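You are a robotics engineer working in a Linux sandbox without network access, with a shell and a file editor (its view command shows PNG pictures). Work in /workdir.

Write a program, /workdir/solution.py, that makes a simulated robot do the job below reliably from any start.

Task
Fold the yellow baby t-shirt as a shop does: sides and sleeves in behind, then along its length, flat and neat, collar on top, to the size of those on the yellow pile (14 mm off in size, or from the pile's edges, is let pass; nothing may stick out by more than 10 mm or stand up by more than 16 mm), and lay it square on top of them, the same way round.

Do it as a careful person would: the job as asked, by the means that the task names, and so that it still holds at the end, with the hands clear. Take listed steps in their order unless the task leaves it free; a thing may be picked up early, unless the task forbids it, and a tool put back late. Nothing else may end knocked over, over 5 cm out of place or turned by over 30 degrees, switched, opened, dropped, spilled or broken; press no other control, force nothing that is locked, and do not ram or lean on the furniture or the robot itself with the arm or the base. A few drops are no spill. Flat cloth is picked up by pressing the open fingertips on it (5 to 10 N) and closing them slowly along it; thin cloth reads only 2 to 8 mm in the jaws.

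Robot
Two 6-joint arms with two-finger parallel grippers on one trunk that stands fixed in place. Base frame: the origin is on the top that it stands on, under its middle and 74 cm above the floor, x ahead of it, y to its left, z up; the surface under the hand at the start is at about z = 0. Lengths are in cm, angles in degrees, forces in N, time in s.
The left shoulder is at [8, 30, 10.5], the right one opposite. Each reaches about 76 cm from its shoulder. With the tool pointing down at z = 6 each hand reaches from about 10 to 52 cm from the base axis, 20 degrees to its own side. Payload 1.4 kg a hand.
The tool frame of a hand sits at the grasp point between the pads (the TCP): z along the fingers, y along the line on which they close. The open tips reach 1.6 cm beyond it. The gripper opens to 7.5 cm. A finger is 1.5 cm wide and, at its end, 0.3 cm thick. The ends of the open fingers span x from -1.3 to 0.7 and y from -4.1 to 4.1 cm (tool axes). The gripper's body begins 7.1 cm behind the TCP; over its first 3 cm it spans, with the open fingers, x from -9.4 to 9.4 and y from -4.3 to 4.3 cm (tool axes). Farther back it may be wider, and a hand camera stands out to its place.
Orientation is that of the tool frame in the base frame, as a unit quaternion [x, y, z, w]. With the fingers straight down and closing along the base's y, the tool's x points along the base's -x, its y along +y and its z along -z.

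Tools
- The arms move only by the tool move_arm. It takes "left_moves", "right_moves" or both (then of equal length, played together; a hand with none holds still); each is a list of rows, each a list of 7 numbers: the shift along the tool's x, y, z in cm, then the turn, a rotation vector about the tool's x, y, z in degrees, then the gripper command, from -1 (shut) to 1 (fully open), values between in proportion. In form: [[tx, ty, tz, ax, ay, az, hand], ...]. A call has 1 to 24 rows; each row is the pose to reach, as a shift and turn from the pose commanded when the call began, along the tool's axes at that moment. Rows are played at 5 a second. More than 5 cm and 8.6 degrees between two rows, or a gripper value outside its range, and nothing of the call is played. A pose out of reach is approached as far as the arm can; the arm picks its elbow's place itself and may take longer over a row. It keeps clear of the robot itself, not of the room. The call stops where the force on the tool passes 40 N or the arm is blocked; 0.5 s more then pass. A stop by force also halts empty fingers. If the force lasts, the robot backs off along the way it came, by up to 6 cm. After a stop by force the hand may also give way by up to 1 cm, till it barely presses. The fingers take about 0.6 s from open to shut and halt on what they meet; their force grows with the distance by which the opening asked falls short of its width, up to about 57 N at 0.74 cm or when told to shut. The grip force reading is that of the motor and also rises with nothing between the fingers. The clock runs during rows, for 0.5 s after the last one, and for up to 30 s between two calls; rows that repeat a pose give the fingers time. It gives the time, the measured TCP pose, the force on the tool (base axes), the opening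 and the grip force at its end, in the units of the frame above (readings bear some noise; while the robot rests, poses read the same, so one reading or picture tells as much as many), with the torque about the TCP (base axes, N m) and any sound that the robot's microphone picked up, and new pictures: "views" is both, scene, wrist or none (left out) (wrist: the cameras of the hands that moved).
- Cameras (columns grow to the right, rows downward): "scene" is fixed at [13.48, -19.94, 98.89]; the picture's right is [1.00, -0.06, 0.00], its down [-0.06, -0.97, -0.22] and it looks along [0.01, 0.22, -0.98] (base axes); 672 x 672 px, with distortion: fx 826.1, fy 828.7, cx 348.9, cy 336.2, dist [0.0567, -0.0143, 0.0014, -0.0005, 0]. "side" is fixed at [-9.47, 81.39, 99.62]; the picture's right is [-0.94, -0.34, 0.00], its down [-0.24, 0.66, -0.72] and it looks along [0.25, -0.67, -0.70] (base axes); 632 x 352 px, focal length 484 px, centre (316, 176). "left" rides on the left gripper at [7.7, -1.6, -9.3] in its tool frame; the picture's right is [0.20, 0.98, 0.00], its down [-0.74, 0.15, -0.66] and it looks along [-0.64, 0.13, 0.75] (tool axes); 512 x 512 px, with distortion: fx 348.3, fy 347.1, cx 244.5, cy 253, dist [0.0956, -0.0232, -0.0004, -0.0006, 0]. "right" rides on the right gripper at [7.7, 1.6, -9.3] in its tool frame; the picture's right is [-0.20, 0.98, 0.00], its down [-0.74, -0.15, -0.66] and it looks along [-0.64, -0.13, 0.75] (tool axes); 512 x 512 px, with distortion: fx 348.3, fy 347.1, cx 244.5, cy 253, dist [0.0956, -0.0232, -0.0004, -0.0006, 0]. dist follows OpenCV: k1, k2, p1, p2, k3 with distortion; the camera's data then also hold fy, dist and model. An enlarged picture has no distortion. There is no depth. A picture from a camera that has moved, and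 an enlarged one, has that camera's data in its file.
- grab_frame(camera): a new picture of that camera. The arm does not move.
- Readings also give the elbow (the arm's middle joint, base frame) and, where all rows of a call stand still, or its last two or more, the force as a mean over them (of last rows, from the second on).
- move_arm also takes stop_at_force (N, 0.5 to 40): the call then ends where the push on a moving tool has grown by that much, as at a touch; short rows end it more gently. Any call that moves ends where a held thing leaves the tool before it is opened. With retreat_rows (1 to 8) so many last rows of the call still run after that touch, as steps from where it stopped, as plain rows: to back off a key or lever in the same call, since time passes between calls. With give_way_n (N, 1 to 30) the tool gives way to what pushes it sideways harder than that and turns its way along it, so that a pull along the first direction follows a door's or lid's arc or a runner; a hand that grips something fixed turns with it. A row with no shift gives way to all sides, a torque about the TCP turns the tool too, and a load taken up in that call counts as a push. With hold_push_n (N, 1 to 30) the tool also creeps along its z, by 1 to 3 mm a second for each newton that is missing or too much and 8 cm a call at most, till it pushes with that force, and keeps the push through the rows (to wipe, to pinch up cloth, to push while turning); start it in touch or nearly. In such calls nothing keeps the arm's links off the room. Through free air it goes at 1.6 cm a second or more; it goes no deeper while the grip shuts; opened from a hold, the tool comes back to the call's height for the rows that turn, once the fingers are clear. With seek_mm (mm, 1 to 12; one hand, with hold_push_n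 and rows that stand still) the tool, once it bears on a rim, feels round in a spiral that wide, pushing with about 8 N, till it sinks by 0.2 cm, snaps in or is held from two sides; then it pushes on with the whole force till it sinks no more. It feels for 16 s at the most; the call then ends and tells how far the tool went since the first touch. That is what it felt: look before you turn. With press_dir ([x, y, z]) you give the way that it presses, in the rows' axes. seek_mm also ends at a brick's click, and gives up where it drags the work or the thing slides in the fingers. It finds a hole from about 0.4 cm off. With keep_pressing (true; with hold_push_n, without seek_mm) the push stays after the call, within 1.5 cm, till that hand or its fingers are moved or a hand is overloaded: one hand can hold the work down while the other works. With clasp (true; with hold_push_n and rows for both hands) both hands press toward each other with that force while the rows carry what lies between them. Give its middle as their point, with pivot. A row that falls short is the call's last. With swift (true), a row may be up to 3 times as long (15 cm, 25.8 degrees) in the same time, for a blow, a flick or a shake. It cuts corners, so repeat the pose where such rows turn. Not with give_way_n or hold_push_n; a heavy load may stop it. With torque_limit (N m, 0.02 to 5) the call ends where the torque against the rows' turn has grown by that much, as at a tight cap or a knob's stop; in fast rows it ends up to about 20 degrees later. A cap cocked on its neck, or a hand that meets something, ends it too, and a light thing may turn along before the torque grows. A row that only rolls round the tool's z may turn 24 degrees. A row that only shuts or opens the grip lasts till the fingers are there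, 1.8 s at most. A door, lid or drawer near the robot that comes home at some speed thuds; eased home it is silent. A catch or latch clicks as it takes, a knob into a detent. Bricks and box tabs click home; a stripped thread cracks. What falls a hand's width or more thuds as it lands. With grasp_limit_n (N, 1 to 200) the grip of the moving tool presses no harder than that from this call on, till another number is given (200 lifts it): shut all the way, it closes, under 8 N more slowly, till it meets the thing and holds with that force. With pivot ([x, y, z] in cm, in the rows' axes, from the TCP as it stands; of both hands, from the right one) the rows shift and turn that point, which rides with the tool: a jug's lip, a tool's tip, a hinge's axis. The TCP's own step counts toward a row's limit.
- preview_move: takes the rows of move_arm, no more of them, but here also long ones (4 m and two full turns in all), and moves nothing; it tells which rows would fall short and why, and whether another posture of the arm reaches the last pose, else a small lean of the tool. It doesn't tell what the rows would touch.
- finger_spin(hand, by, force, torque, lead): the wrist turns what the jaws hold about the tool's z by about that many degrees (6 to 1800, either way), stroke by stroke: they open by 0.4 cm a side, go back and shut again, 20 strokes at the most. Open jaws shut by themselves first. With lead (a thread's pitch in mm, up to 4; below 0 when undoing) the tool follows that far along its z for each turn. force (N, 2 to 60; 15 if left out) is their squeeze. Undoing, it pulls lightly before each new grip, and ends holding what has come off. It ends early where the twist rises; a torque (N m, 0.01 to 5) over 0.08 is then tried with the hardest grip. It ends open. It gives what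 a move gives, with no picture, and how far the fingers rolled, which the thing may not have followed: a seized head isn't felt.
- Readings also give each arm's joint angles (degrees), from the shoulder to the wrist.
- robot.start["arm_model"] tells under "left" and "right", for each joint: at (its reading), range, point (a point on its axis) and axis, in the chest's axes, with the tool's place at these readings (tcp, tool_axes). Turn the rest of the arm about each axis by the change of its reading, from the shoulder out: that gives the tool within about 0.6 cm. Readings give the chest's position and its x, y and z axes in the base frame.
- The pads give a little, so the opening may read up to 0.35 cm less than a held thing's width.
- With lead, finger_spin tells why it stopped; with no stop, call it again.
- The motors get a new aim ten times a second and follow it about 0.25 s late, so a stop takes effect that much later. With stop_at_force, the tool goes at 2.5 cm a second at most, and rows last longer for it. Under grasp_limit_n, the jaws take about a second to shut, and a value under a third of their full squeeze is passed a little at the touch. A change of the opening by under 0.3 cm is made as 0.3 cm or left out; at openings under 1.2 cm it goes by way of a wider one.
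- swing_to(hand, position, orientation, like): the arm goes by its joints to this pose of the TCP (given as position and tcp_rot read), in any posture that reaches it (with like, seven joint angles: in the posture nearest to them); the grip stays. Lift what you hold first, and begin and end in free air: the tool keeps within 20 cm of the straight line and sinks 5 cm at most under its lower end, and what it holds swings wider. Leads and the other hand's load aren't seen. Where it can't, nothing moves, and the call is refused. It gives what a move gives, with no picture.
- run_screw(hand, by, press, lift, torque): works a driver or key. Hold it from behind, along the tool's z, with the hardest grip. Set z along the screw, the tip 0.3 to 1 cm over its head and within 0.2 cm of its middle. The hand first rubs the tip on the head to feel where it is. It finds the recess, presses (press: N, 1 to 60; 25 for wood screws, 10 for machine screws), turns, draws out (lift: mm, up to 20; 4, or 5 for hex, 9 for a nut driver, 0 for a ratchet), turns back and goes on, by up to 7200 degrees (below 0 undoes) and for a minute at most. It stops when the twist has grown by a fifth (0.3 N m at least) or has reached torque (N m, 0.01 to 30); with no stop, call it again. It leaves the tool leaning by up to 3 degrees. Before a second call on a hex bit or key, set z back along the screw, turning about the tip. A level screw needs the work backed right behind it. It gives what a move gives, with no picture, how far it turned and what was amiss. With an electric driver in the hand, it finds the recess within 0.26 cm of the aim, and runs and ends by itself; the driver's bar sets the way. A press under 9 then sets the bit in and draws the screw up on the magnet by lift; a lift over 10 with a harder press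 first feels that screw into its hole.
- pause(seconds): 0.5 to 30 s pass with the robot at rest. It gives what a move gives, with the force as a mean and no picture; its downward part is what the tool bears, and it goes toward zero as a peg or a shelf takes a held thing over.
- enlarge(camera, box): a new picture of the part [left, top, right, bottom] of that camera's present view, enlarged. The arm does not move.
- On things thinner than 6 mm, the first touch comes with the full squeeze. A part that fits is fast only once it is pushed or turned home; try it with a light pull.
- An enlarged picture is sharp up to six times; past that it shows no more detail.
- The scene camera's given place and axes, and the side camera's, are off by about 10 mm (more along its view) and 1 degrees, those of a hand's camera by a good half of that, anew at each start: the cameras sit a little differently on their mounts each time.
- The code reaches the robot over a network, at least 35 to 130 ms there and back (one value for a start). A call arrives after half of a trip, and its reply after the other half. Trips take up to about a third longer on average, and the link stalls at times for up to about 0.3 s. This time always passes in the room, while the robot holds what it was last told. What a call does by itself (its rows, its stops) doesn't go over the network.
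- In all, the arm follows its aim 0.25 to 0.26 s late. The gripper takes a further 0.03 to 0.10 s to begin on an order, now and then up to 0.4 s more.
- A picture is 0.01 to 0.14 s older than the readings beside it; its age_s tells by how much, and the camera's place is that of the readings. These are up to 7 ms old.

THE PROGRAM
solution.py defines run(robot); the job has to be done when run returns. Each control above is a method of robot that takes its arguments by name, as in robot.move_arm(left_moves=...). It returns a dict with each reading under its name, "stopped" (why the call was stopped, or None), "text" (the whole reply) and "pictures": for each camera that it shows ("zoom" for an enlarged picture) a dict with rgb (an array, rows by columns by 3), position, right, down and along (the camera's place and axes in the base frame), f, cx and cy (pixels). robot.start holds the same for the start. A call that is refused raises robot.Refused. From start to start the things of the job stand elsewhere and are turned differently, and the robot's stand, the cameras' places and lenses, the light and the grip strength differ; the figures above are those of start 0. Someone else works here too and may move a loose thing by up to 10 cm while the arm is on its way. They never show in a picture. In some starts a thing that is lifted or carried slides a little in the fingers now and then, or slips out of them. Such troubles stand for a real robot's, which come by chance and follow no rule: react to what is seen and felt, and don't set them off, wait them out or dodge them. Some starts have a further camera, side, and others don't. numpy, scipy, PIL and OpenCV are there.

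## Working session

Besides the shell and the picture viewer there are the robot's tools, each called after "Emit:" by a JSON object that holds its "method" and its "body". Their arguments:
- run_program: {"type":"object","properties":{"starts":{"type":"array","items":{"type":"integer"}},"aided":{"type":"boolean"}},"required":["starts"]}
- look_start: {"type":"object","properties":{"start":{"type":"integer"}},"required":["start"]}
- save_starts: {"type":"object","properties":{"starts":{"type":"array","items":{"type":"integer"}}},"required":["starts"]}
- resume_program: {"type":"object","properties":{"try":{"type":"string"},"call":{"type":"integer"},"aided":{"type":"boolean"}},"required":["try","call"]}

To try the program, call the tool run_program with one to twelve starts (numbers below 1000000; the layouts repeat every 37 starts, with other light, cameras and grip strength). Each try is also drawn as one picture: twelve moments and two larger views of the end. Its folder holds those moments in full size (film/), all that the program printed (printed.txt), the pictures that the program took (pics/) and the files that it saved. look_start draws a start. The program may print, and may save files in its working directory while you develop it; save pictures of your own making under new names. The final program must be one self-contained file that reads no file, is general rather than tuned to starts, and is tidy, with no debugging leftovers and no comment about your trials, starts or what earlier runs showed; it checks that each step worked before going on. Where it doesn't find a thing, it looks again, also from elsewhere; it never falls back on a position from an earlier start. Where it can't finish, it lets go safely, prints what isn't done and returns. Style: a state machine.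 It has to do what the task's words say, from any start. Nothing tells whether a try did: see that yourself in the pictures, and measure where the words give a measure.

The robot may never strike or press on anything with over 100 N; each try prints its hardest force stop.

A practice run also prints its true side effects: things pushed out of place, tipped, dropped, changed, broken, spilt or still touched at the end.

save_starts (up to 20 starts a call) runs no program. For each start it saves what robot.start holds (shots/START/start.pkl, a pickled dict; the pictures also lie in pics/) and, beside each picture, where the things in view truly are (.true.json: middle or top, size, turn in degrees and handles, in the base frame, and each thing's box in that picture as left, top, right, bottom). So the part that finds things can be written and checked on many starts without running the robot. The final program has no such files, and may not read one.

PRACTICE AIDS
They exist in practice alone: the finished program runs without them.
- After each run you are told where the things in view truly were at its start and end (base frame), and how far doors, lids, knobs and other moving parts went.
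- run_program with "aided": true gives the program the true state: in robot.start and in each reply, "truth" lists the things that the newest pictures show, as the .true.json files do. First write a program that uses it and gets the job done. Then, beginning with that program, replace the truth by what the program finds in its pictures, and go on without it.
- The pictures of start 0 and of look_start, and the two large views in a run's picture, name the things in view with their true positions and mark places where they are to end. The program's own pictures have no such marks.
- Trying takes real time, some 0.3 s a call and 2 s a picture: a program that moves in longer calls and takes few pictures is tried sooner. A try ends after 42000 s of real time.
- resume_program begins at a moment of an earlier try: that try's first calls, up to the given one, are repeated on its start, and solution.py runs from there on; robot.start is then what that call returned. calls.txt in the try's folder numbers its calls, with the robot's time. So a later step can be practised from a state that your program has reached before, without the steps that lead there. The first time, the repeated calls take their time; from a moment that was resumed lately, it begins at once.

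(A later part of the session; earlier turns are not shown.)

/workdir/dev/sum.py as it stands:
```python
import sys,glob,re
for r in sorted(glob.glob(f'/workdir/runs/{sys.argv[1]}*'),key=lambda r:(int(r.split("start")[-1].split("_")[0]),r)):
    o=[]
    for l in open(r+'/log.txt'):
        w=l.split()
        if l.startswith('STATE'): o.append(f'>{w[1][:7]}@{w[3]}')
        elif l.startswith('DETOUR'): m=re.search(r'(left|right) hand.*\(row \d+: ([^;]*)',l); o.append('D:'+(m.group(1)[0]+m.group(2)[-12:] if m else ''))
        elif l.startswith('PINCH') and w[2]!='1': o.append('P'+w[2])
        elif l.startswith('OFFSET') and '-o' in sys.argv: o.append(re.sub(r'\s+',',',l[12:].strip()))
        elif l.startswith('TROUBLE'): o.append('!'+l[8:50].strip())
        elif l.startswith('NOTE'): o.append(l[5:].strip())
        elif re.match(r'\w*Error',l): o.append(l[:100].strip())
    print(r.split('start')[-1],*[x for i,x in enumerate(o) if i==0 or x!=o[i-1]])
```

```bash
cd /workdir && cat src/job.py
```

```text
from hands import *

# ---------------------------------------------------------------- the job

SHIRT_LENGTH = 33.8
FLAT = Pattern(("hem", (0, 0), (12.5, 0)), ("side", (12.5, 0), (12.9, 19.7)), ("sleeve", (12.9, 19.7), (16.3, 19.3)),
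               ("sleeve", (16.3, 19.3), (20.1, 25.2)), ("sleeve", (20.1, 25.2), (13.2, 29.6)),
               ("shoulder", (13.2, 29.6), (6.2, 32.1)), ("collar", (6.2, 32.1), (4.4, SHIRT_LENGTH)),
               ("collar", (4.4, SHIRT_LENGTH), (0, 32.8)))
BODY_ONLY = Pattern(("hem", (0, 0), (12.5, 0)), ("side", (12.5, 0), (12.8, 14)))
STRIP = Pattern(("hem", (0, 0), (8, 0)), ("side", (8, 0), (8, 31)), ("shoulder", (8, 31), (6.2, 32.1)),
                ("collar", (6.2, 32.1), (4.4, SHIRT_LENGTH)), ("collar", (4.4, SHIRT_LENGTH), (0, 32.8)))
FOLDED = Pattern(("crease", (0, -8.3), (6.5, -8.1)), ("side", (6.9, -7.4), (7.8, 5.6)),
                 ("shoulder", (7.6, 5.9), (4.4, 8.3)), ("neck", (4.4, 8.3), (0, 7.3)))
BODY_EDGES = ("hem", "side", "shoulder", "collar")
PRINT_PLACE = (.45, -4.5)
PACKET_HALF, PACKET_HEIGHT = PILE_HALF + (0, .2), 2
SIDE_CREASE, HALF_WIDTH, TAPER, HEM_SHORT, HEM_HALF, HEM_LEAN = 9.6, 7.6, 4.2, 2.8, 4.5, 55
HEM_SCOOPS = ((28, 0), (30, -12))
NEAR = np.arange(-30, 31, 10)
PATS = [(across * (-1) ** row, along) for row, along in enumerate((0, -3.3, -6.3, 3, 5.5)) for across in (2.7, -2.7)]
TOP_PATS = [(across * (-1) ** row, along) for row, along in enumerate((-1, -4, -7, 2, 5)) for across in (2.4, -2.4)]
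# Holding the hem: (x, height, firmness, speed) until the shirt hangs still, then (x from the hem's place, ...) to lay it.
HEM_RISE = ((37.5, 22, HOLD, 16), (45.5, 37, LOOSE, 16), (45.5, 36.9, LOOSE, .2), (53.5, 37, LOOSE, 8), (53.5, 36.9, LOOSE, .1))
HEM_FALL = ((32, 29.5, LOOSE, 8), (21.5, 19, HOLD, 8), (12, 9, HOLD, 12), (5.3, 3.2, HOLD, 12))
SIDE_PATS = [(6.8, along) for along in (17, 22, 27)] + [(0, 27), (0, 23)] + [(-6.8, along) for along in (27, 22, 17)]
GRIP_BELOW, GRIP_DEPTH, ALL_LAYERS, REST, SINK, AHEAD, ONWARD = 5, 2.8, .45, 1.2, .8, 10, -.5
# The fingers' slope out of the cloth when it is raised by 0, 90, 135 and 180 degrees.
SLOPES_TOWARD, SLOPES_AWAY = (90 - SCOOP_LEAN, 0, -25, -20), (90 - SCOOP_LEAN, -10, -13, -16)
SEARCH_PLACES = [(x, y) for x in (22, 40) for y in (0, 22, -22)]
# The state that looks again after each state that ran into trouble.
LOOK_AGAIN = {"spread": "look_over", "turn_over": "look_over", "draw_sleeves": "look_over", "fold_side": "check_sides",
              "tuck_hem": "check_sides", "press_sides": "check_sides", "fold_length": "check_length",
              "stack": "check_stack"}
MOST_VISITS, MOST_FRESH_STARTS, MOST_TROUBLES_IN_A_STATE, MOST_STROKES = 60, 5, 3, 2


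class Spoiled(Trouble):
    """The folding has to begin anew."""


def folded_shirt(shapes, neat=True):
    """The frame of a shop-folded shirt on top of a pile, and the share of its outline that shows.

    The outline is blurred by the shirts below, so on a neat shirt the print has its say too.
    """
    found, within = [(0, None)], 1 if neat else 1.8
    for shape in shapes[:3]:
        shape = shape.top()
        duck = shape.print_frame()
        if duck is None or shape.area > 400:
            continue
        for turn in (0, 90, 180, 270):
            frame = FOLDED.fit(shape, duck.angle + turn + np.arange(-40, 41, 10))
            share = FOLDED.share(shape, frame, within=within)
            if distance(frame.local(duck.origin), PRINT_PLACE) > 1 + within or share < .75:
                continue
            shown = share * np.mean(~look_up(shape.hidden, frame.point(*FOLDED.points.T)))
            if neat and not look_up(shape.hidden, duck.origin + 3 * heading(np.arange(0, 360, 45))).any():
                askew = wrap(duck.angle - frame.angle)
                frame = frame.shifted(0, 0, .4 * askew * (abs(askew) < 6))
                frame = frame.shifted(*.7 * (frame.local(duck.origin) - PRINT_PLACE))
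            found.append((shown, frame))
    return max(found, key=lambda f: f[0])[::-1]


def reach_across(frame):
    """Half the extent of a pile along y."""
    return np.abs([frame.left[1], frame.up[1]]) @ PILE_HALF


class Job(Hands):
    """Each state looks, acts and returns the next state; None ends the job."""

    def __init__(self, robot):
        super().__init__(robot)
        self.home = self.place = self.edge = self.shape = self.frame = self.pile_view = self.flared = None
        self.fold_order, self.sides_folded, self.half_length = HANDS, 0, PILE_HALF[1]
        self.strokes = self.tucks = self.layings = self.pushes = self.fresh_starts = 0
        self.toward_robot = self.just_spread = self.doubtful = self.pile_moved = self.stacked = False
        self.visits, self.troubles = Counter(), Counter()

    def work(self):
        state = self.learn_arms
        while state:
            state = self.step(state)

    def step(self, state):
        """Run one state. After trouble let go and look again; if that does not help, begin anew or give up."""
        name = state.__name__
        self.visits[name] += 1
        if self.visits[name] > MOST_VISITS:
            return self.give_up
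        try:
            return state()
        except Trouble as trouble:
            print(f"{name}: {trouble}")
            self.log("TROUBLE", trouble)
            self.troubles[name] += 1
            self.recover()
            if not isinstance(trouble, Spoiled) and self.troubles[name] <= MOST_TROUBLES_IN_A_STATE:
                return getattr(self, LOOK_AGAIN.get(name, name))
            return self.give_up if self.place is None or name in ("put_back", "finish") else self.start_over

    def recover(self):
        for place in (self.shape.centre if self.shape else (27, 0), (27, 0)):
            try:
                return self.set_down(place)
            except Trouble as trouble:
                print(f"letting go: {trouble}")

    @property
    def loaded(self):
        return self.pile_top > PILE_HEIGHT

    # -------- finding things

    def find_pile(self):
        """Look for the pile from above, and with the hands' cameras if too little of it shows."""
        self.park()
        shapes = Map([self.scene()], self.pile_top - .4).shapes()
        frame, shown = folded_shirt(shapes, not self.loaded)
        if shown < .7:
            blobs = [s.centre for s in shapes if abs(s.centre[1]) > 15]
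            guesses = [f.origin for f in (frame, self.pile) if f] + sorted(blobs, key=lambda b: -abs(b[1]))[:1]
            frame = self.search_pile(guesses + [np.array([25, y]) for y in (48, -48, 32, -32)])
        if self.home is None:
            self.home = frame
        elif not self.pile_moved and distance(frame.origin, self.pile.origin) > 3:
            self.home = Frame(self.home.origin + frame.origin - self.pile.origin,
                              self.home.angle + frame.angle - self.pile.angle)
        self.pile, self.pile_moved = frame, False

    def search_pile(self, guesses):
        for point in guesses:
            for _ in range(3):
                shapes = Map([self.overlook(point)], self.pile_top - .4).shapes()
                frame, _ = folded_shirt(shapes, not self.loaded)
                near = [s.centre for s in shapes if distance(s.centre, point) < 20]
                if frame and distance(frame.origin, point) < 3.5:
                    return frame
                if not near:
                    break
                point = frame.origin if frame else near[0]
        raise Trouble("the pile is not found")

    def find_shirt(self, height=CLOTH_HEIGHT):
        """Look from above, and with the hands' cameras wherever the shirt goes out of that picture."""
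        self.park()
        table = Map([self.scene().blank(self.pile, PILE_HALF + 1.2, PILE_HEIGHT)], height)
        looked = [self.pile.origin]
        while len(looked) < 6:
            shape = next(iter(table.shapes()), None)
            places = SEARCH_PLACES if shape is None else (shape.outline + 3 * shape.outward)[~shape.seen]
            places = np.array([p for p in places if p[0] > 12 and min(distance(p, q) for q in looked) > 11])
            if len(places) < (1 if shape is None else 8):
                break
            near = np.linalg.norm(places[:, None] - places, axis=-1) < 10
            looked.append(places[near[np.argmax(near.sum(1))]].mean(0))
            view = self.overlook(looked[-1]).blank(self.pile, PILE_HALF + 2, PILE_HEIGHT)
            table.add(view if shape is None else register(view, at(looked[-1], 0), shape, 22, 3)[0])
        if not table.shapes():
            raise Trouble("the shirt is not found")
        return table.shapes()[0]

    def from_above(self, height, beside=None, half=None):
        """The outline of the pile's top as a hand's camera sees it from straight above."""
        view = self.overlook(self.pile.origin)
        if beside is not None:
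            view.blank(beside, half + .8, 0)
        shapes = [s for s in Map([view], height).shapes() if distance(s.centre, self.pile.origin) < 8]
        if not shapes:
            raise Trouble("the pile is not where it was")
        return shapes[0]

    def beside_pile(self):
        """Cloth that lies or hangs well off the pile."""
        self.park()
        return Map([self.scene().blank(self.pile, PILE_HALF + 2.5, PILE_HEIGHT + 3)], 1).shapes()

    def find_packet(self, tolerance=1.4):
        """The frame in the middle of the folded shirt, and its half sizes; a pile next to it hides its crease."""
        self.shape = self.find_shirt(PACKET_HEIGHT - .5)
        self.frame, half = self.shape.box(self.frame.angle, 40)
        self.log("NOTE K", (2 * half).round(1), round(self.frame.angle))
        if abs(self.pile.origin[1]) < 15:
            self.frame, half[1] = self.frame.shifted(0, half[1] - self.half_length), self.half_length
        self.half_length = half[1]
        if 2 * np.abs(half - PACKET_HALF).max() > tolerance:
            raise Spoiled("the folded shirt measures {:.1f} by {:.1f} cm".format(*2 * half))
        return self.frame, half

    def drag_pile(self, target, turn=0):
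        """Slide the bare pile, by a way that keeps clear of the arms' feet, and look where it has got to."""
        pile, self.pile = self.pile, None
        (x, y), way = pile.origin, [pile.origin, target]
        if abs(y) > 15 > abs(target[1]):
            way[1:1] = np.array([(max(x, 24), np.clip(y, -38, 38)), (24, 26 * np.sign(y)), (18, 11 * np.sign(y))]
                                if target[0] < 23 else [(target[0] + 1, np.clip(y, -23, 23))])
        elif distance(*way) < abs(turn) / 3:
            way[1:1] = [target + (0, np.sign(self.home.origin[1]) * np.clip(abs(turn) / 4, 4, 10))]
        way[-1] = target + 1.5 * unit(target - way[-2])
        try:
            stiff = min(distance(pile.origin, arm.base) for arm in self.arm.values()) < 21
            self.drag(way, PILE_HEIGHT - (.7 if stiff else 1), 1.5 * turn)
        finally:
            self.pile = Frame(target, pile.angle + turn)
            self.pile_moved = True
        self.find_pile()

    # -------- states

    def learn_arms(self):
        """Find out how far each hand truly is from where it is read."""
        for hand in HANDS:
            if self.arm[hand] is self.model[hand]:
                self.calibrate(hand)
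        return self.survey

    def survey(self):
        """Find the pile and choose where the shirt is to lie face down, making room for its sleeves."""
        self.find_pile()
        self.toward_robot = self.home.up[0] < 0
        side = np.sign(self.pile.origin[1])
        room = abs(self.pile.origin[1]) - reach_across(self.pile)
        if room < 22:
            self.drag_pile(self.pile.origin + [0, side * (23.5 - room)])
            return self.survey
        self.park()
        edge = Map([self.scene()], 0).far_edge()
        self.edge, self.farthest = min(edge, 50), FARTHEST_X + 10 * (edge < 52)
        self.place = Frame((np.clip(self.edge - SHIRT_LENGTH + .8, 10, 12), side * min(room - 23.5, 0)), 0)
        return self.look_over

    def look_over(self):
        """Tell whether the shirt lies flat on its face, or with its hem straight and free, or neither."""
        shape = self.shape = self.find_shirt()
        frame = self.frame = FLAT.fit(shape, NEAR, BODY_EDGES)
        hem, side, shoulder, collar = (min(FLAT.share(shape, frame, (edge,), sign, 1.5) for sign in (1, -1))
                                       for edge in BODY_EDGES)
        sleeves = {h: shape.reach(frame, SIDE[h], 15, 32) for h in HANDS}
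        if shape.area > 780: self.log("NOTE flat", np.round([hem, side, shoulder, collar], 1), np.round(list(sleeves.values()), 1), round(shape.area))
        if shape.print_frame() is None and min(hem, side) > .7 and shape.area > 750:
            collar_flat = collar > .55 or frame.point(0, SHIRT_LENGTH)[0] > self.edge + 2
            if collar_flat and 0 < self.strokes <= MOST_STROKES and shoulder > .6 and min(sleeves.values()) > 19.8 - 1.2 * self.strokes:
                self.fold_order, self.sides_folded, self.tucks = sorted(HANDS, key=sleeves.get), 0, 0
                return self.fold_side
            if collar_flat and self.strokes < MOST_STROKES and min(sleeves.values()) > 13.3:
                return self.draw_sleeves
            if self.layings < 3:
                return self.turn_over
        frame = self.frame = BODY_ONLY.fit(shape, 180 + NEAR)
        share, corners = BODY_ONLY.share(shape, frame), shape.gaps(frame.point(np.array([12.2, -12.2]), np.zeros(2)))
        if shape.area > 420: self.log("NOTE rect", round(share, 2), corners.round(1))
        if self.just_spread and (share < .78 or corners.max() > 5):
            self.doubtful = True
        return self.turn_over if shape.area > 420 and share > .9 and corners.max() < 2.1 else self.spread

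    def hang(self, hand, half, jaws):
        """Stops that hold a cuff up until the shirt hangs still, and then lay it down toward the robot."""
        y, stop = self.place.origin[1] + half * SIDE[hand], min(self.edge, 45) - 23
        path = [Stop((stop + 14, y, 31), jaws, LOOSE), Stop((stop + 28, y, 30), jaws, LOOSE, speed=14),
                Stop((stop + 28, y, 29.9), jaws, LOOSE, speed=.2),
                Stop((stop + 13.8, y, 13), jaws, HOLD, speed=14), Stop((stop + 2.5, y, 3), jaws, HOLD, speed=14),
                Stop((stop, y, 1.3), jaws, HOLD, (0, -15 * SIDE[hand]), speed=12)]
        return path + leaving(path[-1], np.array([0, SIDE[hand]]))

    def hanging(self, corners):
        """The paths, grips and final jaws' lines for hanging the shirt from two corners, the left hand's first."""
        paths, grips, jaws = {}, {}, {}
        for hand, (_, corner, end, side) in zip(HANDS, corners):
            grip = grips[hand] = Grip(corner + 1.3 * end, side, 2.2)
            jaws[hand] = grip.jaws + wrap(-90 * SIDE[hand] - grip.jaws)
            aloft = self.hang(hand, 18.2, jaws[hand])
            paths[hand] = grip.approach() + [
                Stop(at(grip.held, 5), grip.jaws, HOLD),
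< truncated lines 277-312 >
...t face down, drawing it toward the robot."""
        shape, body, grips, paths = self.shape, self.frame, {}, {}
        self.just_spread, self.layings, self.strokes = False, self.layings + 1, 0
        hem = np.array([shape.edge(body.point(across, 6), -body.up) for across in np.arange(-13, 13.1, .2)])
        straight = hem[np.abs(body.local(hem)[:, 1]) < .8]
        for hand in HANDS:
            end = straight[np.argmax(SIDE[hand] * straight[:, 1])] - 1.3 * body.side(hand) * body.left
            grips[hand] = Grip(shape.edge(end + 3 * body.up, -body.up), body.up)
        half = distance(grips["left"].point, grips["right"].point) / 2 + 1.3
        for hand, grip in grips.items():
            across, jaws = SIDE[hand] * half, grip.jaws + wrap(-body.angle, 180)
            x, y = self.place.point(across, 0)
            paths[hand] = grip.approach() + [Stop(at(grip.held + body.up, 7), grip.jaws, HOLD, speed=16)] + [
                Stop((start + ahead, y, height), jaws, firm, speed=speed)
                for start, part in ((min(x - 12, 0), HEM_RISE), (x, HEM_FALL)) for ahead, height, firm, speed in part]
            paths[hand].append(Stop((x + 2.3, y - .3 * SIDE[hand], 1.2), jaws, HOLD, (10, 0), 10))
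            paths[hand] += leaving(paths[hand][-1], -1.9 * self.place.up)
        self.let_go(self.take(paths, grips, shape))
        return self.look_over

    def draw_sleeves(self):
        """Stroke both sleeves outward at once, which draws them and the shoulders flat."""
        frame, paths = self.frame, {}
        cloth = frame.local(GRID[self.shape.mask])
        drift = np.clip(self.place.local(frame.point(0, 24))[0], -2, 2)
        for hand in HANDS:
            out, jaws = SIDE[hand] * cloth[:, 0] * (cloth[:, 1] > 17), frame.angle + 20 * SIDE[hand]
            across, along = cloth[out > max(out.max() - 3.5, 12.9)].mean(0)
            start = frame.point(SIDE[hand] * min(max(abs(across) - 1.5, 14.3), out.max() - 1), along)
            end = frame.point(SIDE[hand] * 18.8 - drift * (self.strokes > 0), 23.8)
            paths[hand] = [Stop(at(start, 8), jaws), Stop(at(start, 3.5), jaws, TOUCH, speed=14),
                           Stop(at(start, -.5), jaws, TOUCH, speed=8), Stop(at(end, -.5), jaws, TOUCH, speed=5),
                           Stop(at(end, 7), jaws, HOLD)]
        self.strokes += 1
        plan = self.plan(paths)
        self.play(plan, 1, opening=2.6)
        self.confirm(self.shape)
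        self.play(plan)
        return self.look_over

    def fold_side(self):
        """Fold one side and its sleeve onto the back, by the cuff; the crease runs a little inward toward the hem."""
        hand, frame, crease = self.fold_order[self.sides_folded], self.frame, SIDE_CREASE
        if self.sides_folded:
            crease += np.clip(HALF_WIDTH - self.shape.reach(frame, -SIDE[hand], 16, 28), -1, 1)
        cuff = self.shape.farthest(SIDE[hand] * frame.left)
        across, along = frame.local(cuff)
        target = frame.point(2 * SIDE[hand] * crease - across, along + TAPER)
        self.fold_over(hand, cuff, target, -SIDE[hand] * frame.left, self.shape, -3.3 * frame.up)
        return self.check_sides

    def check_sides(self):
        """Tell by the shirt's width how many sides are folded, and measure how far those reach."""
        shape = self.shape = self.find_shirt(.7)
        width = shape.reach(self.frame, 1, 14, 40) + shape.reach(self.frame, -1, 14, 40)
        self.sides_folded = int(width < 33) + int(width < 22)
        if not self.sides_folded:
            return self.look_over
        if self.sides_folded == 1:
            self.frame = FLAT.fit(shape, NEAR, BODY_EDGES, SIDE[self.fold_order[1]])
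        else:
            self.frame = STRIP.fit(shape, NEAR, stretch=.2)
        for hand in self.fold_order[:self.sides_folded]:
            self.log("NOTE", hand[0], np.round([shape.reach(self.frame, SIDE[hand], a, a + 5) for a in (0, 8, 16, 21, 26)], 1))
            hem, upper = (shape.reach(self.frame, SIDE[hand], *part) for part in ((-3, 8), (14, 31)))
            flared = hem > max(8.5, upper + .5)
            if (hem < 4.2 or not 6.4 < upper < 10.2 or flared and self.tucks > 3
                    or np.ptp(shape.outline @ self.frame.up) < SHIRT_LENGTH - 2.5):
                raise Spoiled(f"the {hand} side is not folded straight")
            if flared:
                self.flared = hand
                return self.tuck_hem
        return self.fold_side if self.sides_folded == 1 else self.press_sides

    def tuck_hem(self):
        """Turn in a corner of the hem that has not followed its side."""
        hand, frame, shape = self.flared, self.frame, self.shape
        out, low = SIDE[hand] * frame.left, shape.outline[frame.local(shape.outline)[:, 1] < 8]
        corner = low[np.argmax(low @ (out - .5 * frame.up))]
        self.tucks += 1
        self.fold_over(hand, shape.edge(corner + 1.2 * frame.up - 4 * out, out), frame.point(1.5 * SIDE[hand], 1.4), -out, shape)
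        return self.check_sides

    def press_sides(self):
        """Pat the side folds and the sleeves down, so that they keep their place."""
        self.pat(self.frame, SIDE_PATS, 0, 2.6)
        return self.fold_length

    def fold_length(self):
        """Take the hem by both sides and lay it on the shoulders."""
        shape = self.shape = self.find_shirt(.7)
        strip = STRIP.fit(shape, NEAR, stretch=.2)
        top, ways = strip.local(shape.outline)[:, 1].max(), []
        middle = (shape.reach(strip, 1, 23, 29) - shape.reach(strip, -1, 23, 29)) / 2
        self.frame = strip.shifted(0, top - PILE_HALF[1])
        for lean, skew in HEM_SCOOPS:
            grips, paths = side_scoops(shape, strip, 2, 1.8, lean, skew), {}
            half = distance(grips["left"].shut, grips["right"].shut) / 2
            for hand, grip in grips.items():
                end = strip.point(middle + SIDE[hand] * min(half, HEM_HALF), top - HEM_SHORT - 2)
                inward = -SIDE[hand] * strip.left
                paths[hand] = grip.approach(2.5) + [Stop(at(grip.shut, 1), grip.jaws, STEADY, grip.lean, speed=9)]
                paths[hand] += arc(grip.shut, end, grip.jaws, .6, 2.6, lean=HEM_LEAN * inward, roll=180 * SIDE[hand])
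                paths[hand] += leaving(paths[hand][-1], -2.2 * inward)
            plan = self.plan_grips(paths, grips, 3)
            self.log("hem", lean, skew, round(plan.cost), round(plan.clash, 1))
            ways.append((plan.cost + abs(skew) + 100 * max(plan.clash, 0), paths, grips))
        cost, paths, grips = min(ways, key=lambda way: way[0])
        if cost > 90:
            start = strip.point(0, 20)
            self.drag([start, start + np.clip((13, 0) - strip.origin, -4, 4)], .2, -strip.angle)
            return self.check_sides
        self.let_go(self.take(paths, grips, shape, thin=False))
        return self.check_length

    def check_length(self):
        """Tell whether the hem has been folded over."""
        self.shape = self.find_shirt(.7)
        return self.check_sides if np.ptp(self.shape.outline @ self.frame.up) > SHIRT_LENGTH - 3 else self.press

    def press(self):
        """Pat the folds down."""
        self.pat(self.find_packet(2.6)[0], PATS, 0, WIDE)
        return self.turn_packet

    def stations(self):
        """Where the folded shirt and the pile are to lie, in line and crease to crease, for turning it over."""
        side = np.sign(self.home.origin[1])
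        if self.toward_robot:
            nearer = np.clip(44 - self.edge, 0, 1.5)
            return Frame((37 - nearer, -6 * side), 0), Frame((17 - nearer, 0), 180)
        return Frame((17.5, 0), 180), Frame((37.5, 0), 0)

    def turn_packet(self):
        """Slide the folded shirt to its station."""
        packet, goal = self.find_packet()[0], self.stations()[0]
        turn = wrap(goal.angle - packet.angle)
        if abs(turn) < 6 and distance(packet.origin, goal.origin) < 2:
            return self.fetch_pile
        if abs(turn) > 100:
            turn, goal = turn / 2, Frame((28, 0), 0)
        self.drag([packet.origin, goal.origin], .2, 1.05 * turn)
        self.frame = Frame(goal.origin, packet.angle + turn)
        return self.turn_packet

    def fetch_pile(self):
        """Slide the pile to its station."""
        self.find_pile()
        goal = self.stations()[1]
        turn = wrap(goal.angle - self.pile.angle)
        if distance(self.pile.origin, goal.origin) < 2 and abs(turn) < 10:
            return self.stack
        self.drag_pile(goal.origin, turn)
        return self.fetch_pile

    def stack(self):
        """Lift the folded shirt by its shoulders and hem together, and turn it over onto the pile."""
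        packet, half = self.find_packet()
        self.pile_view = FOLDED.fit(self.from_above(PILE_HEIGHT - .6, packet, half), self.pile.angle + np.arange(-5, 6, 5))
        self.log("NOTE V", self.pile.local(self.pile_view.origin).round(1), round(wrap(self.pile_view.angle - self.pile.angle), 1))
        if distance(self.pile_view.origin, self.pile.origin) > 3:
            return self.fetch_pile
        self.park()
        goal = self.pile.shifted(0, ONWARD, 180)
        depth, paths = GRIP_DEPTH + .6 * self.troubles["stack"], {}
        grips = side_scoops(self.shape, packet, half[1] - GRIP_BELOW, depth, SCOOP_LEAN, FLIP_SKEW, ALL_LAYERS)
        slopes = SLOPES_TOWARD if self.toward_robot else SLOPES_AWAY
        for hand, grip in grips.items():
            across, along = packet.local(grip.shut)
            drop, top = along + half[1], PILE_HEIGHT + REST
            lift = [(packet, drop * heading(raised) + [-half[1], 1], raised, 12) for raised in (0, 30, 60)]
            carry = [(packet, (-half[1] + 1, top + drop), 90, 12), (goal, (half[1] - .5, top + drop), 90, 10)]
            lay = [(goal, drop * heading(raised) + [half[1], top - SINK * np.sin(np.radians(raised))], min(raised + AHEAD, 180), 7)
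                   for raised in (100, 120, 140, 160, 180)]
            paths[hand] = grip.approach(2.5) + [
                tipped(frame, across, *place, raised, np.interp(raised, [0, 90, 135, 180], slopes), speed)
                for frame, place, raised, speed in lift + carry + lay]
            paths[hand] += leaving(paths[hand][-1], -3.5 * unit(paths[hand][-1].lean))
        plan = self.take(paths, grips, self.shape, thin=False)
        self.pile_top = PILE_HEIGHT + PACKET_HEIGHT
        self.let_go(plan, 2.2)
        return self.check_stack

    def check_stack(self):
        """Tell whether the shirt is on the pile or has not been lifted."""
        if self.loaded and self.beside_pile():
            raise Spoiled("the shirt has not all come onto the pile")
        return self.smooth if self.loaded else self.turn_packet

    def smooth(self):
        """Draw the front smooth and pat it down."""
        self.stretch(self.pile, [(0, along) for along in (3, 0, -3.5, -6.5)], PILE_HEIGHT + .2)
        self.pat(self.pile, TOP_PATS, PILE_HEIGHT + .1, WIDE)
        return self.square_up

    def square_up(self):
        """Measure the shirt against the pile under it."""
        self.park()
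        shape = self.from_above(PILE_HEIGHT + 1.2)
        frame, duck = Frame(self.pile_view.origin, self.pile.angle), shape.print_frame()
        over = np.abs(frame.local(shape.outline[shape.seen])).max(0) - PILE_HALF
        self.log("NOTE Q", *[f(frame.local(shape.outline[shape.seen]), 0).round(1) for f in (np.min, np.max)], duck and frame.local(duck.origin).round(1))
        if duck is None or over.max() > 1.9:
            raise Spoiled("the shirt does not lie square on the pile")
        self.stacked = True
        return self.put_back

    def put_back(self):
        """Push the pile back to its place, one push at a time; each further push has to be more needed."""
        if self.pile_moved:
            reckoned = self.pile  # dev
            self.find_pile()
            self.log("NOTE B", reckoned.local(self.pile.origin).round(1), round(wrap(self.pile.angle - reckoned.angle)))
        off = max(distance(self.pile.origin, self.home.origin) / 5, abs(wrap(self.home.angle - self.pile.angle)) / 30)
        self.park()
        pile, self.pile = self.pile, None
        try:
            for push in first_pushes(pile, self.home) if off > .45 + .08 * self.pushes else ():
                self.pile_moved = True
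                if reached := self.push(*push):
                    pile, self.pushes = reached, self.pushes + 1
                    return self.put_back
        finally:
            self.pile = pile
        if off > .9:
            raise Trouble("the pile cannot be pushed to its place")
        self.pushes = 0
        return self.finish if self.stacked else self.survey

    def finish(self):
        """Hold the hands clear."""
        self.go({h: [Stop(CLEAR * [1, SIDE[h], 1])] for h in HANDS}, opening=WIDE)

    def start_over(self):
        """Clear the table for folding the shirt anew."""
        self.fresh_starts += 1
        if self.fresh_starts > MOST_FRESH_STARTS:
            return self.give_up
        self.troubles.clear()
        self.just_spread, self.doubtful, self.strokes, self.pushes = False, True, MOST_STROKES + 1, 0
        if self.loaded:
            return self.take_off
        return self.put_back if abs(self.pile.origin[1]) < 15 else self.survey

    def take_off(self):
        """Pinch the shirt, lift it off the pile and set it down out of the pile's way."""
        hand, beside = "left" if self.home.origin[1] < 0 else "right", self.beside_pile()
        spot, floor = (beside[0].centre, 0) if beside else (self.pile.origin, PILE_HEIGHT + .5)
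        grip, end = Grip(spot, heading(90), 1), np.array([max(self.stations()[0].origin[0], 21), 14 * SIDE[hand]])
        path = [stop.shifted((0, 0, floor)) for stop in grip.approach()]
        path += [Stop(at(spot, 33), grip.jaws, LOOSE, speed=12), Stop(at(end, 33), grip.jaws, LOOSE, speed=12),
                 Stop(at(end, 32.9), grip.jaws, LOOSE, speed=.1), Stop(at(end, 6), grip.jaws, LOOSE, speed=12)]
        plan = self.plan_grips({hand: path + leaving(path[-1], np.array([0, SIDE[hand]]))}, {hand: grip}, 3)
        self.play(plan, 3, opening=grip.opening)
        self.pinch({hand: grip})
        self.let_go(plan, 4)
        if not self.beside_pile():
            raise Trouble("the shirt is still on the pile")
        self.pile_top = PILE_HEIGHT
        return self.put_back

    def give_up(self):
        """Put the pile back if that can be done, and say what is left."""
        try:
            for _ in range(6 if self.home else 0):
                if self.put_back() != self.put_back:
                    break
            self.finish()
        except Trouble as trouble:
            print(f"Not done: the pile may be out of its place ({trouble}).")
        if not self.stacked:
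            print("Not done: the shirt does not lie folded and square on the pile.")


def run(robot):
    Job(robot).work()
```

```bash
cd /workdir && cat solution.py; cat tmp/stub.py; cat dev/fin.py; python3 dev/fin.py 117 | head -60; python3 dev/sum.py 117 | sed -E 's/>look_ov@[0-9]+//g; s/>check_[sl]@[0-9]+//g' | cut -c1-900
```

```text
import sys; sys.path.insert(0,'/workdir/dev')
from j import *
FORCE={17:'turn_packet',21:'square_up',12:'press_sides'}
class B(DJ):
    forced=False; most=7
    def step(s,state):
        n=state.__name__
        if n==FORCE.get(startno()) and not s.forced:
            s.forced=True; s.log('TROUBLE forced')
            if n=='square_up': s.report('square')
            return s.start_over
        if s.forced and n=='fold_side': return None
        return super().step(state)
def run(robot):
    if startno()%2==0: job.PATS=[(2.7,-3.3),(-2.7,-3.3),(-2.7,-6.3),(2.7,-6.3)]
    b=B(robot)
    try: b.drive(limit=80); b.save(f'end_{b.robot.calls}')
    except Exception: b.log(traceback.format_exc()); print('CRASH')
    b.rest()
import sys; sys.path.insert(0,'/workdir/dev')
from j import *
def run(robot):
    b=DJ(robot)
    try: b.drive(limit=64); b.save(f'end_{b.robot.calls}')
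    except Exception: b.log(traceback.format_exc()); print('CRASH')
    b.rest()
import sys,glob,os,cv2,numpy as np,re
# fin.py RUN : packet before the flip, and the shirt after smoothing
T=[[],[]]; s=int(os.environ.get('S',215))
for r in sorted(glob.glob(f'/workdir/runs/{sys.argv[1]}*'),key=lambda r:int(r.split("start")[-1].split("_")[0])):
    n=0; pk=sq=None; st=''
    for l in open(r+'/log.txt'):
        w=l.split()
        if l.startswith('STATE'): st=w[1]
        if l.startswith('SHIRT'): n=int(w[1]); pk=n if st=='stack' else pk
        if l.startswith('OVER') or re.match('NOTE (laid|square|end)',l): n+=1
        if l.startswith('NOTE square'): sq=n
    if sq:
        for row,k in zip(T,(pk,sq)):
            im=cv2.resize(cv2.imread(f'{r}/p{k:02d}.jpg')[35:-35,35:-35],(s,s),interpolation=cv2.INTER_AREA); cv2.putText(im,f'{r.split("start")[-1]}p{k}',(3,16),0,.5,(0,0,255),2); row.append(im)
cv2.imwrite('/workdir/tmp/a.jpg',np.vstack([np.hstack(t) for t in T]),[1,92])
1 >learn_a@0 >survey@52  >spread@62  >spread@66  rect 1.0 [0.4 0.6] >turn_ov@77  flat [1.  1.  0.9 1. ] [16.3 20. ] 888 >draw_sl@88  flat [1.  1.  0.7 1. ] [19.6 20.8] 888 >fold_si@93  l [4.9 5.8 6.4 7.2 7.4] >fold_si@102  l [6.3 6.7 6.8 7.1 7.1] r [4.9 6.1 7.2 8.4 9. ] >press_s@111 >fold_le@115  l [6.6 7.  7.1 7.4 7.3] r [4.8 6.1 7.4 8.6 9.3] >press_s@120 >fold_le@124 P2  >press@138 K [16.7 18.2] -6 >turn_pa@143 K [16.8 18.3] -6 >turn_pa@147 K [16.8 18.3] -1 >fetch_p@149 >fetch_p@156 >stack@157 K [16.8 18.3] -1 V [0.1 0.7] 4.7 P2 !stopped in row 23 (right hand): the arm wa  !the shirt has not all come onto the pile >start_o@175 >take_of@175 >put_bac@184 >put_bac@187 B [0.  0.6] -10 >put_bac@192 !no clear path for the arms >put_bac@195 !no clear path for the arms >put_bac@197 !no clear path for the arms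 >put_bac@199 !no clear path for the arms >give_up@201
4 >learn_a@0 >survey@52 >survey@58  >spread@61  >spread@65  rect 0.74 [4.5 1. ] >spread@76 !stopped in row 21 (left hand): the held th  >spread@90 P9  rect 0.79 [-0.7  0.6] >spread@109  rect 0.79 [-0.2  0.7] >spread@120  rect 0.79 [0.1 2.2] >spread@131  rect 0.74 [0.1 1.5] >spread@142  rect 0.71 [0.1 0.4] >spread@154  rect 0.6 [0.1 3.8] >spread@166  rect 0.99 [0.6 0.5] >turn_ov@177  flat [1.  1.  0.  0.4] [20. 18.] 869 >turn_ov@188  flat [1. 1. 1. 1.] [16.2 19.6] 890 >draw_sl@199  flat [1. 1. 1. 1.] [17.3 20.7] 881 >draw_sl@204  flat [1. 1. 1. 1.] [17.6 20.7] 886 >fold_si@209  l [8.  6.5 6.7 7.2 7.4] >fold_si@218  l [7.8 6.4 6.9 7.3 7.5] r [6.9 7.1 7.1 7.1 7.1] >press_s@227 >fold_le@231 P9  >press@252 K [15.  18.4] 5 >turn_pa@255 K [15.  18.8] 4 >turn_pa@259 K [15.1 18.8] 94 >turn_pa@263 K [15.  18.9] 166 >turn_pa@266 K [15.1 18.9] 178 >fetch_p@268 >fetch_p@273 >fetch_p@278 >stack@279 K 
5 >learn_a@0 >survey@52  >spread@56  >spread@60  rect 1.0 [0.2 0.6] >turn_ov@71  flat [1.  1.  0.7 1. ] [18. 20.] 889 >draw_sl@82  flat [1. 1. 1. 1.] [20.3 21.1] 911 >fold_si@87  l [7.9 7.  7.5 8.2 8.3] >fold_si@96  l [6.8 6.4 7.2 7.8 8. ] r [6.4 6.8 6.8 7.2 7.3] >press_s@105 >fold_le@109 P2  >press@123 K [15.8 17.7] 0 >turn_pa@128 K [16.8 17.9] 0 >turn_pa@132 K [16.6 18.2] 0 >fetch_p@134 >fetch_p@140 >stack@141 K [16.6 18. ] 0 V [-0.2  0.4] 2.3 P3  >smooth@157 laid top 11.8 mid [ 0.4 -0.7] neck [-1.4  6.5] c [7.4,-7.7] [-6.0,-8.1] [-6.8,6.4] [7.8,6.5] p [0. 0.] 0 >square_@174 square top 9.1 mid [ 0.4 -0.7] neck [-0.3  7.9] c [7.3,-8.0] [-5.9,-8.7] [-8.0,5.9] [8.8,6.7] p [0. 0.] 0 Q [-8.4 -8.8] [8.5 8.9] [ 0.4 -4.5] >put_bac@177 >put_bac@181 B [-0.3 -0.2] -7 >put_bac@186 B [ 0.4 -1.1] -5 >finish@189 end top 9.3 mid [ 0.4 -0.7] neck [-0.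   7.9] c [-6.1,-8.7] [-7.8,6.1] [7.5,7.4] [7.1,-8.4
6 >learn_a@0 >survey@52  >spread@62  >spread@66  rect 0.72 [3.5 2.2] >spread@77  rect 0.66 [0.4 2.9] >spread@89  rect 1.0 [0.2 0.6] >turn_ov@100  flat [1.  0.8 0.3 1. ] [19.9 13.5] 833 >draw_sl@111  flat [1.  1.  0.2 0.2] [20.4 18.2] 839 >turn_ov@116  flat [1. 1. 1. 1.] [20.5 18.4] 899 >draw_sl@127  flat [1. 1. 1. 1.] [21.2 20.8] 933 >fold_si@132  r [5.5 6.  6.6 7.7 7.7] >fold_si@141  r [7.1 7.2 7.2 7.8 7.8] l [8.2 6.5 7.2 8.2 8.2] >press_s@150 >fold_le@154 P2  >press@168 K [15.8 18.5] 3 >turn_pa@171 K [16.6 18.8] 5 >turn_pa@175 K [16.2 18.8] 0 >fetch_p@177 >fetch_p@184 >stack@185 K [16.2 18.5] 0 V [0.2 0.3] 2.3 P7 !the fingers do not get hold of the cloth  >turn_pa@201 K [16.4 18.5] -1 >fetch_p@203 >stack@204 K [16.3 18.5] 0 V [0.2 0.3] 2.8 P2 !stopped in row 24 (right hand): the arm wa  !the shirt has not all come onto the pile >start_o@223 >take_of@223 >put_bac@232 >put_bac@235 B [0.2
9 >learn_a@0 >survey@52 !no clear path for the arms >survey@55 !no clear path for the arms >survey@57 !no clear path for the arms >survey@59 !no clear path for the arms >give_up@61
10 >learn_a@0 >survey@52 >survey@57  >spread@60  >spread@64  rect 0.99 [0.5 0.8] >turn_ov@75  flat [1. 1. 1. 1.] [19.7 19. ] 901 >draw_sl@86  flat [1. 1. 1. 1.] [21.  20.8] 932 >fold_si@91  r [6.3 6.8 7.1 7.9 8. ] >fold_si@100  r [6.3 6.5 6.4 6.9 7. ] l [4.5 5.8 7.3 8.4 8.8] >press_s@109 >fold_le@113  r [6.6 6.7 6.8 7.1 7.2] l [4.6 6.1 7.4 8.3 8.6] >press_s@118 >fold_le@122 P2  >press@136 K [15.8 17.5] 1 >turn_pa@139 K [15.8 18. ] 1 >turn_pa@143 K [15.7 17.9] 0 >fetch_p@146 >fetch_p@152 >fetch_p@157 >stack@158 K [15.8 17.9] 0 V [0.1 1.1] 0.2 P7 !the fingers do not get hold of the cloth  >turn_pa@175 K [15.2 17.7] -1 >fetch_p@178 >stack@180 K [15.1 17.6] 0 V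 [0.1 1. ] 0.2 P2  >smooth@196 laid top 11.5 mid [-0.  -0.9] neck [-0.1  7.4] c [6.2,-7.8] [-7.0,-7.9] [-4.5,6.7] [6.0,6.5] p [0. 0.] 0 >square_@213 square top 8.9 mid [ 0.3 -0.9] neck [-0.4  7.6] c [6.8,-8.3] [-6.1,-8.8] [-7.0,6.4] [7
12 >learn_a@0 >survey@52 >survey@57  >spread@60  >spread@64  rect 0.94 [1.8 0.5] >turn_ov@75  flat [1.  1.  0.  0.8] [17.4 14.3] 799 >draw_sl@87  flat [1.  1.  0.1 0.8] [20.5 19.6] 876 >draw_sl@92  flat [1.  1.  0.2 0.6] [21.  20.4] 885 >turn_ov@97  flat [1. 1. 1. 1.] [16.  19.4] 879 >draw_sl@108  flat [1. 1. 1. 1.] [16.7 21.2] 899 >draw_sl@113  flat [1. 1. 1. 1.] [16.9 21.2] 897 >turn_ov@118  flat [1. 1. 1. 1.] [16.6 17.8] 891 >draw_sl@129  flat [1. 1. 1. 1.] [16.7 18.3] 871 >draw_sl@134  flat [1. 1. 1. 1.] [16.7 18.5] 871 rect 0.69 [3.1 1.1] >spread@139  rect 0.62 [3.6 0.1] >spread@150  rect 1.0 [0.2 0.3] >turn_ov@162  flat [1.  1.  0.6 1. ] [14.9 19.1] 866 >draw_sl@173  flat [1.  1.  0.6 1. ] [19.6 21.1] 900 >draw_sl@178  flat [1. 1. 1. 1.] [20.8 21.3] 924 >fold_si@183  l [7.  6.9 7.1 7.9 8.1] >fold_si@192  l [6.6 6.8 6.9 7.3 7.3] r [6.5 6.8 7.3 8.2 8.4] >press_s@201 !forced >start_o@
16 >learn_a@0 cal l 8 12 cal r 9 12 >survey@52 >survey@58  >spread@61  >spread@65  rect 0.99 [0.7 0.8] >turn_ov@76  flat [1.  1.  0.2 1. ] [16.4 15.9] 808 >draw_sl@87  flat [1.  1.  0.6 1. ] [18.4 19.5] 853 >draw_sl@92  flat [1.  1.  0.7 0.8] [18.8 20.2] 851 >fold_si@97  l [10.5 11.2  6.7  8.2  8.6] >tuck_he@106  l [6.9 7.4 7.4 8.5 8.6] >fold_si@115  l [5.7 6.6 7.5 9.2 9.1] r [6.5 6.9 6.8 7.2 7.4] >press_s@124 >fold_le@128 P2  >press@142 K [16.7 17.5] 5 >turn_pa@145 K [16.8 18.4] 5 >turn_pa@149 K [16.7 18.4] 92 >turn_pa@153 K [16.7 18.4] 175 >fetch_p@155 !the pile is not found >fetch_p@168 !the pile is not found >fetch_p@178 !the pile is not found >fetch_p@188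 !the pile is not found >start_o@198 >put_bac@198 !the pile is not found >put_bac@208 !the pile is not found >put_bac@218 !the pile is not found >put_bac@228 !the pile is not found >give_up@238
17 >learn_a@0 >survey@52 >survey@57  >spread@60  >spread@64  rect 0.97 [0.3 0.6] >turn_ov@75  flat [1.  1.  0.8 1. ] [15.3 19. ] 841 >draw_sl@86  flat [1.  1.  0.3 0.4] [19.6 20.7] 860 >turn_ov@92  flat [1. 1. 1. 1.] [17.6 16.7] 866 >draw_sl@105  flat [1.  1.  0.4 1. ] [19.7 16.9] 845 >draw_sl@112  flat [1.  1.  0.3 1. ] [19.8 16.6] 834 >turn_ov@119  flat [1. 1. 1. 1.] [16.5 17.1] 873 >draw_sl@132  flat [1. 1. 1. 1.] [16.7 17.8] 849 >draw_sl@139  flat [1. 1. 1. 1.] [17.  20.5] 871 rect 0.68 [2.4 0.5] >spread@146  rect 0.99 [0.3 0.4] >turn_ov@158  flat [1. 1. 1. 1.] [18.6 16.3] 872 >draw_sl@171  flat [1. 1. 1. 1.] [20.8 17.7] 881 >draw_sl@178  flat [1. 1. 1. 1.] [20.9 18.1] 875 >fold_si@185  r [4.7 5.8 6.4 7.4 7.7] >fold_si@195  r [4.7 6.2 7.1 8.3 8.6] l [6.3 6.4 6.5 7.2 7.3] >press_s@204 >fold_le@208  r [4.7 6.3 7.2 8.3 8.5] l [6.7 6.8 6.9 7.7 7.7] >press_s@213 >fold_le@217 P2  >press@23
21 >learn_a@0 >survey@52 >survey@57  >spread@60  >spread@64  rect 0.76 [3.9 0.6] >spread@75  rect 0.64 [ 5.8 -0.3] >spread@86  rect 1.0 [ 0.5 -0.1] >turn_ov@97  rect 0.74 [4.4 0. ] >spread@108  rect 0.78 [0.9 2.7] >spread@112  rect 0.62 [0.3 4.3] >spread@124  rect 0.63 [-0.6  1.7] >spread@128  rect 0.66 [-0.6  1.4] >spread@139  >spread@150  >spread@162  >spread@175  rect 0.61 [2.4 3. ] >spread@187  rect 0.78 [2.2 1.1] >spread@198  rect 0.72 [0.8 0. ] >spread@210  rect 1.0 [0.1 0.1] >turn_ov@221  flat [1.  1.  0.6 1. ] [18.7 16. ] 837 rect 0.88 [ 4.2 -1. ] >spread@232  rect 0.72 [4.4 0.3] >spread@236  rect 0.9 [-0.4 -0.4] >spread@240  rect 0.76 [ 0.3 -0. ] >spread@252  rect 0.68 [-3.7 -0.1] >spread@264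  rect 0.69 [3.  0.1] >spread@276  rect 1.0 [ 0.5 -0.1] >turn_ov@287  flat [1. 1. 1. 1.] [19.5 19.7] 903 rect 0.73 [4.1 0.1] >spread@298  rect 0.65 [-1.7 -0.3] >spread@302  rect 0.93 [-0.3 -
29 >learn_a@0 >survey@52 >survey@57  >spread@60  >spread@64  rect 0.97 [0.3 0.6] >turn_ov@76  flat [1. 1. 1. 1.] [19.4 18.4] 898 >draw_sl@87  flat [1. 1. 1. 1.] [20.8 21. ] 940 >fold_si@92  l [5.4 6.2 6.8 7.3 7.5] >fold_si@101  l [6.1 6.6 6.6 6.8 6.8] r [5.5 6.4 7.4 8.7 9.2] >press_s@110 >fold_le@114 P2  >press@128 K [16.1 17.7] 1 >turn_pa@133 K [16.4 18.2] -2 >turn_pa@137 K [16.2 18.4] -92 >turn_pa@141 K [16.3 18.4] -178 >fetch_p@143 >fetch_p@148 >stack@149 K [16.3 18.1] -178 V [0.6 0.1] 2.2 P2  >smooth@164 laid top 12.6 mid [-0.3 -0.8] neck [-1.6  4.3] c [6.6,-7.2] [-7.5,-8.3] [-7.3,6.3] [6.6,6.4] p [0. 0.] 0 >square_@181 square top 9.8 mid [ 0.1 -0.6] neck [-0.6  7.3] c [6.9,-7.7] [-7.1,-8.2] [-7.4,6.5] [7.7,6.4] p [0. 0.] 0 Q [-8.1 -8.4] [8.  8.2] [-0.9 -4.4] >put_bac@184 >put_bac@188 B [-0.8  1.8] -3 >finish@190 end top 9.8 mid [-0.5 -0.7] neck [-1.4  7.2] c [6.6,-7.5] [-7.4,-8.6] [
36 >learn_a@0 >survey@52 >survey@57  >spread@60  >spread@64  rect 0.69 [5.5 0.5] >spread@75  rect 0.66 [3.2 0.4] >spread@86  rect 1.0 [0.  0.2] >turn_ov@97 P5  flat [1. 1. 1. 0.] [16.7 17. ] 839 >draw_sl@112  flat [1. 1. 1. 0.] [17.5 17.4] 839 >draw_sl@117  flat [1. 1. 0. 0.] [20.3 17.9] 841 >turn_ov@122 D:rrobot's body  flat [1.  1.  1.  0.3] [20.3 18.1] 904 >draw_sl@138  flat [1. 1. 1. 0.] [20.9 18.5] 896 >draw_sl@143  flat [1. 1. 1. 0.] [20.7 19. ] 892 >fold_si@148  r [5.9 6.9 7.1 7.6 7.8] !the right side is not folded straight >start_o@158 >survey@158  rect 0.86 [0.4 4.9] >spread@161  rect 0.71 [3.2 0.1] >spread@172  rect 1.0 [0.1 0. ] >turn_ov@183 P9 !the fingers do not get hold of the cloth  rect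 1.0 [0.2 4.4] >spread@201  rect 0.65 [ 0.2 -0.8] >spread@212  rect 1.0 [0.3 0.5] >turn_ov@223  flat [1.  1.  1.  0.1] [19.9 16.4] 859 >draw_sl@235  flat [1. 1. 1. 0.] [21.2 17.1] 874 >draw
```

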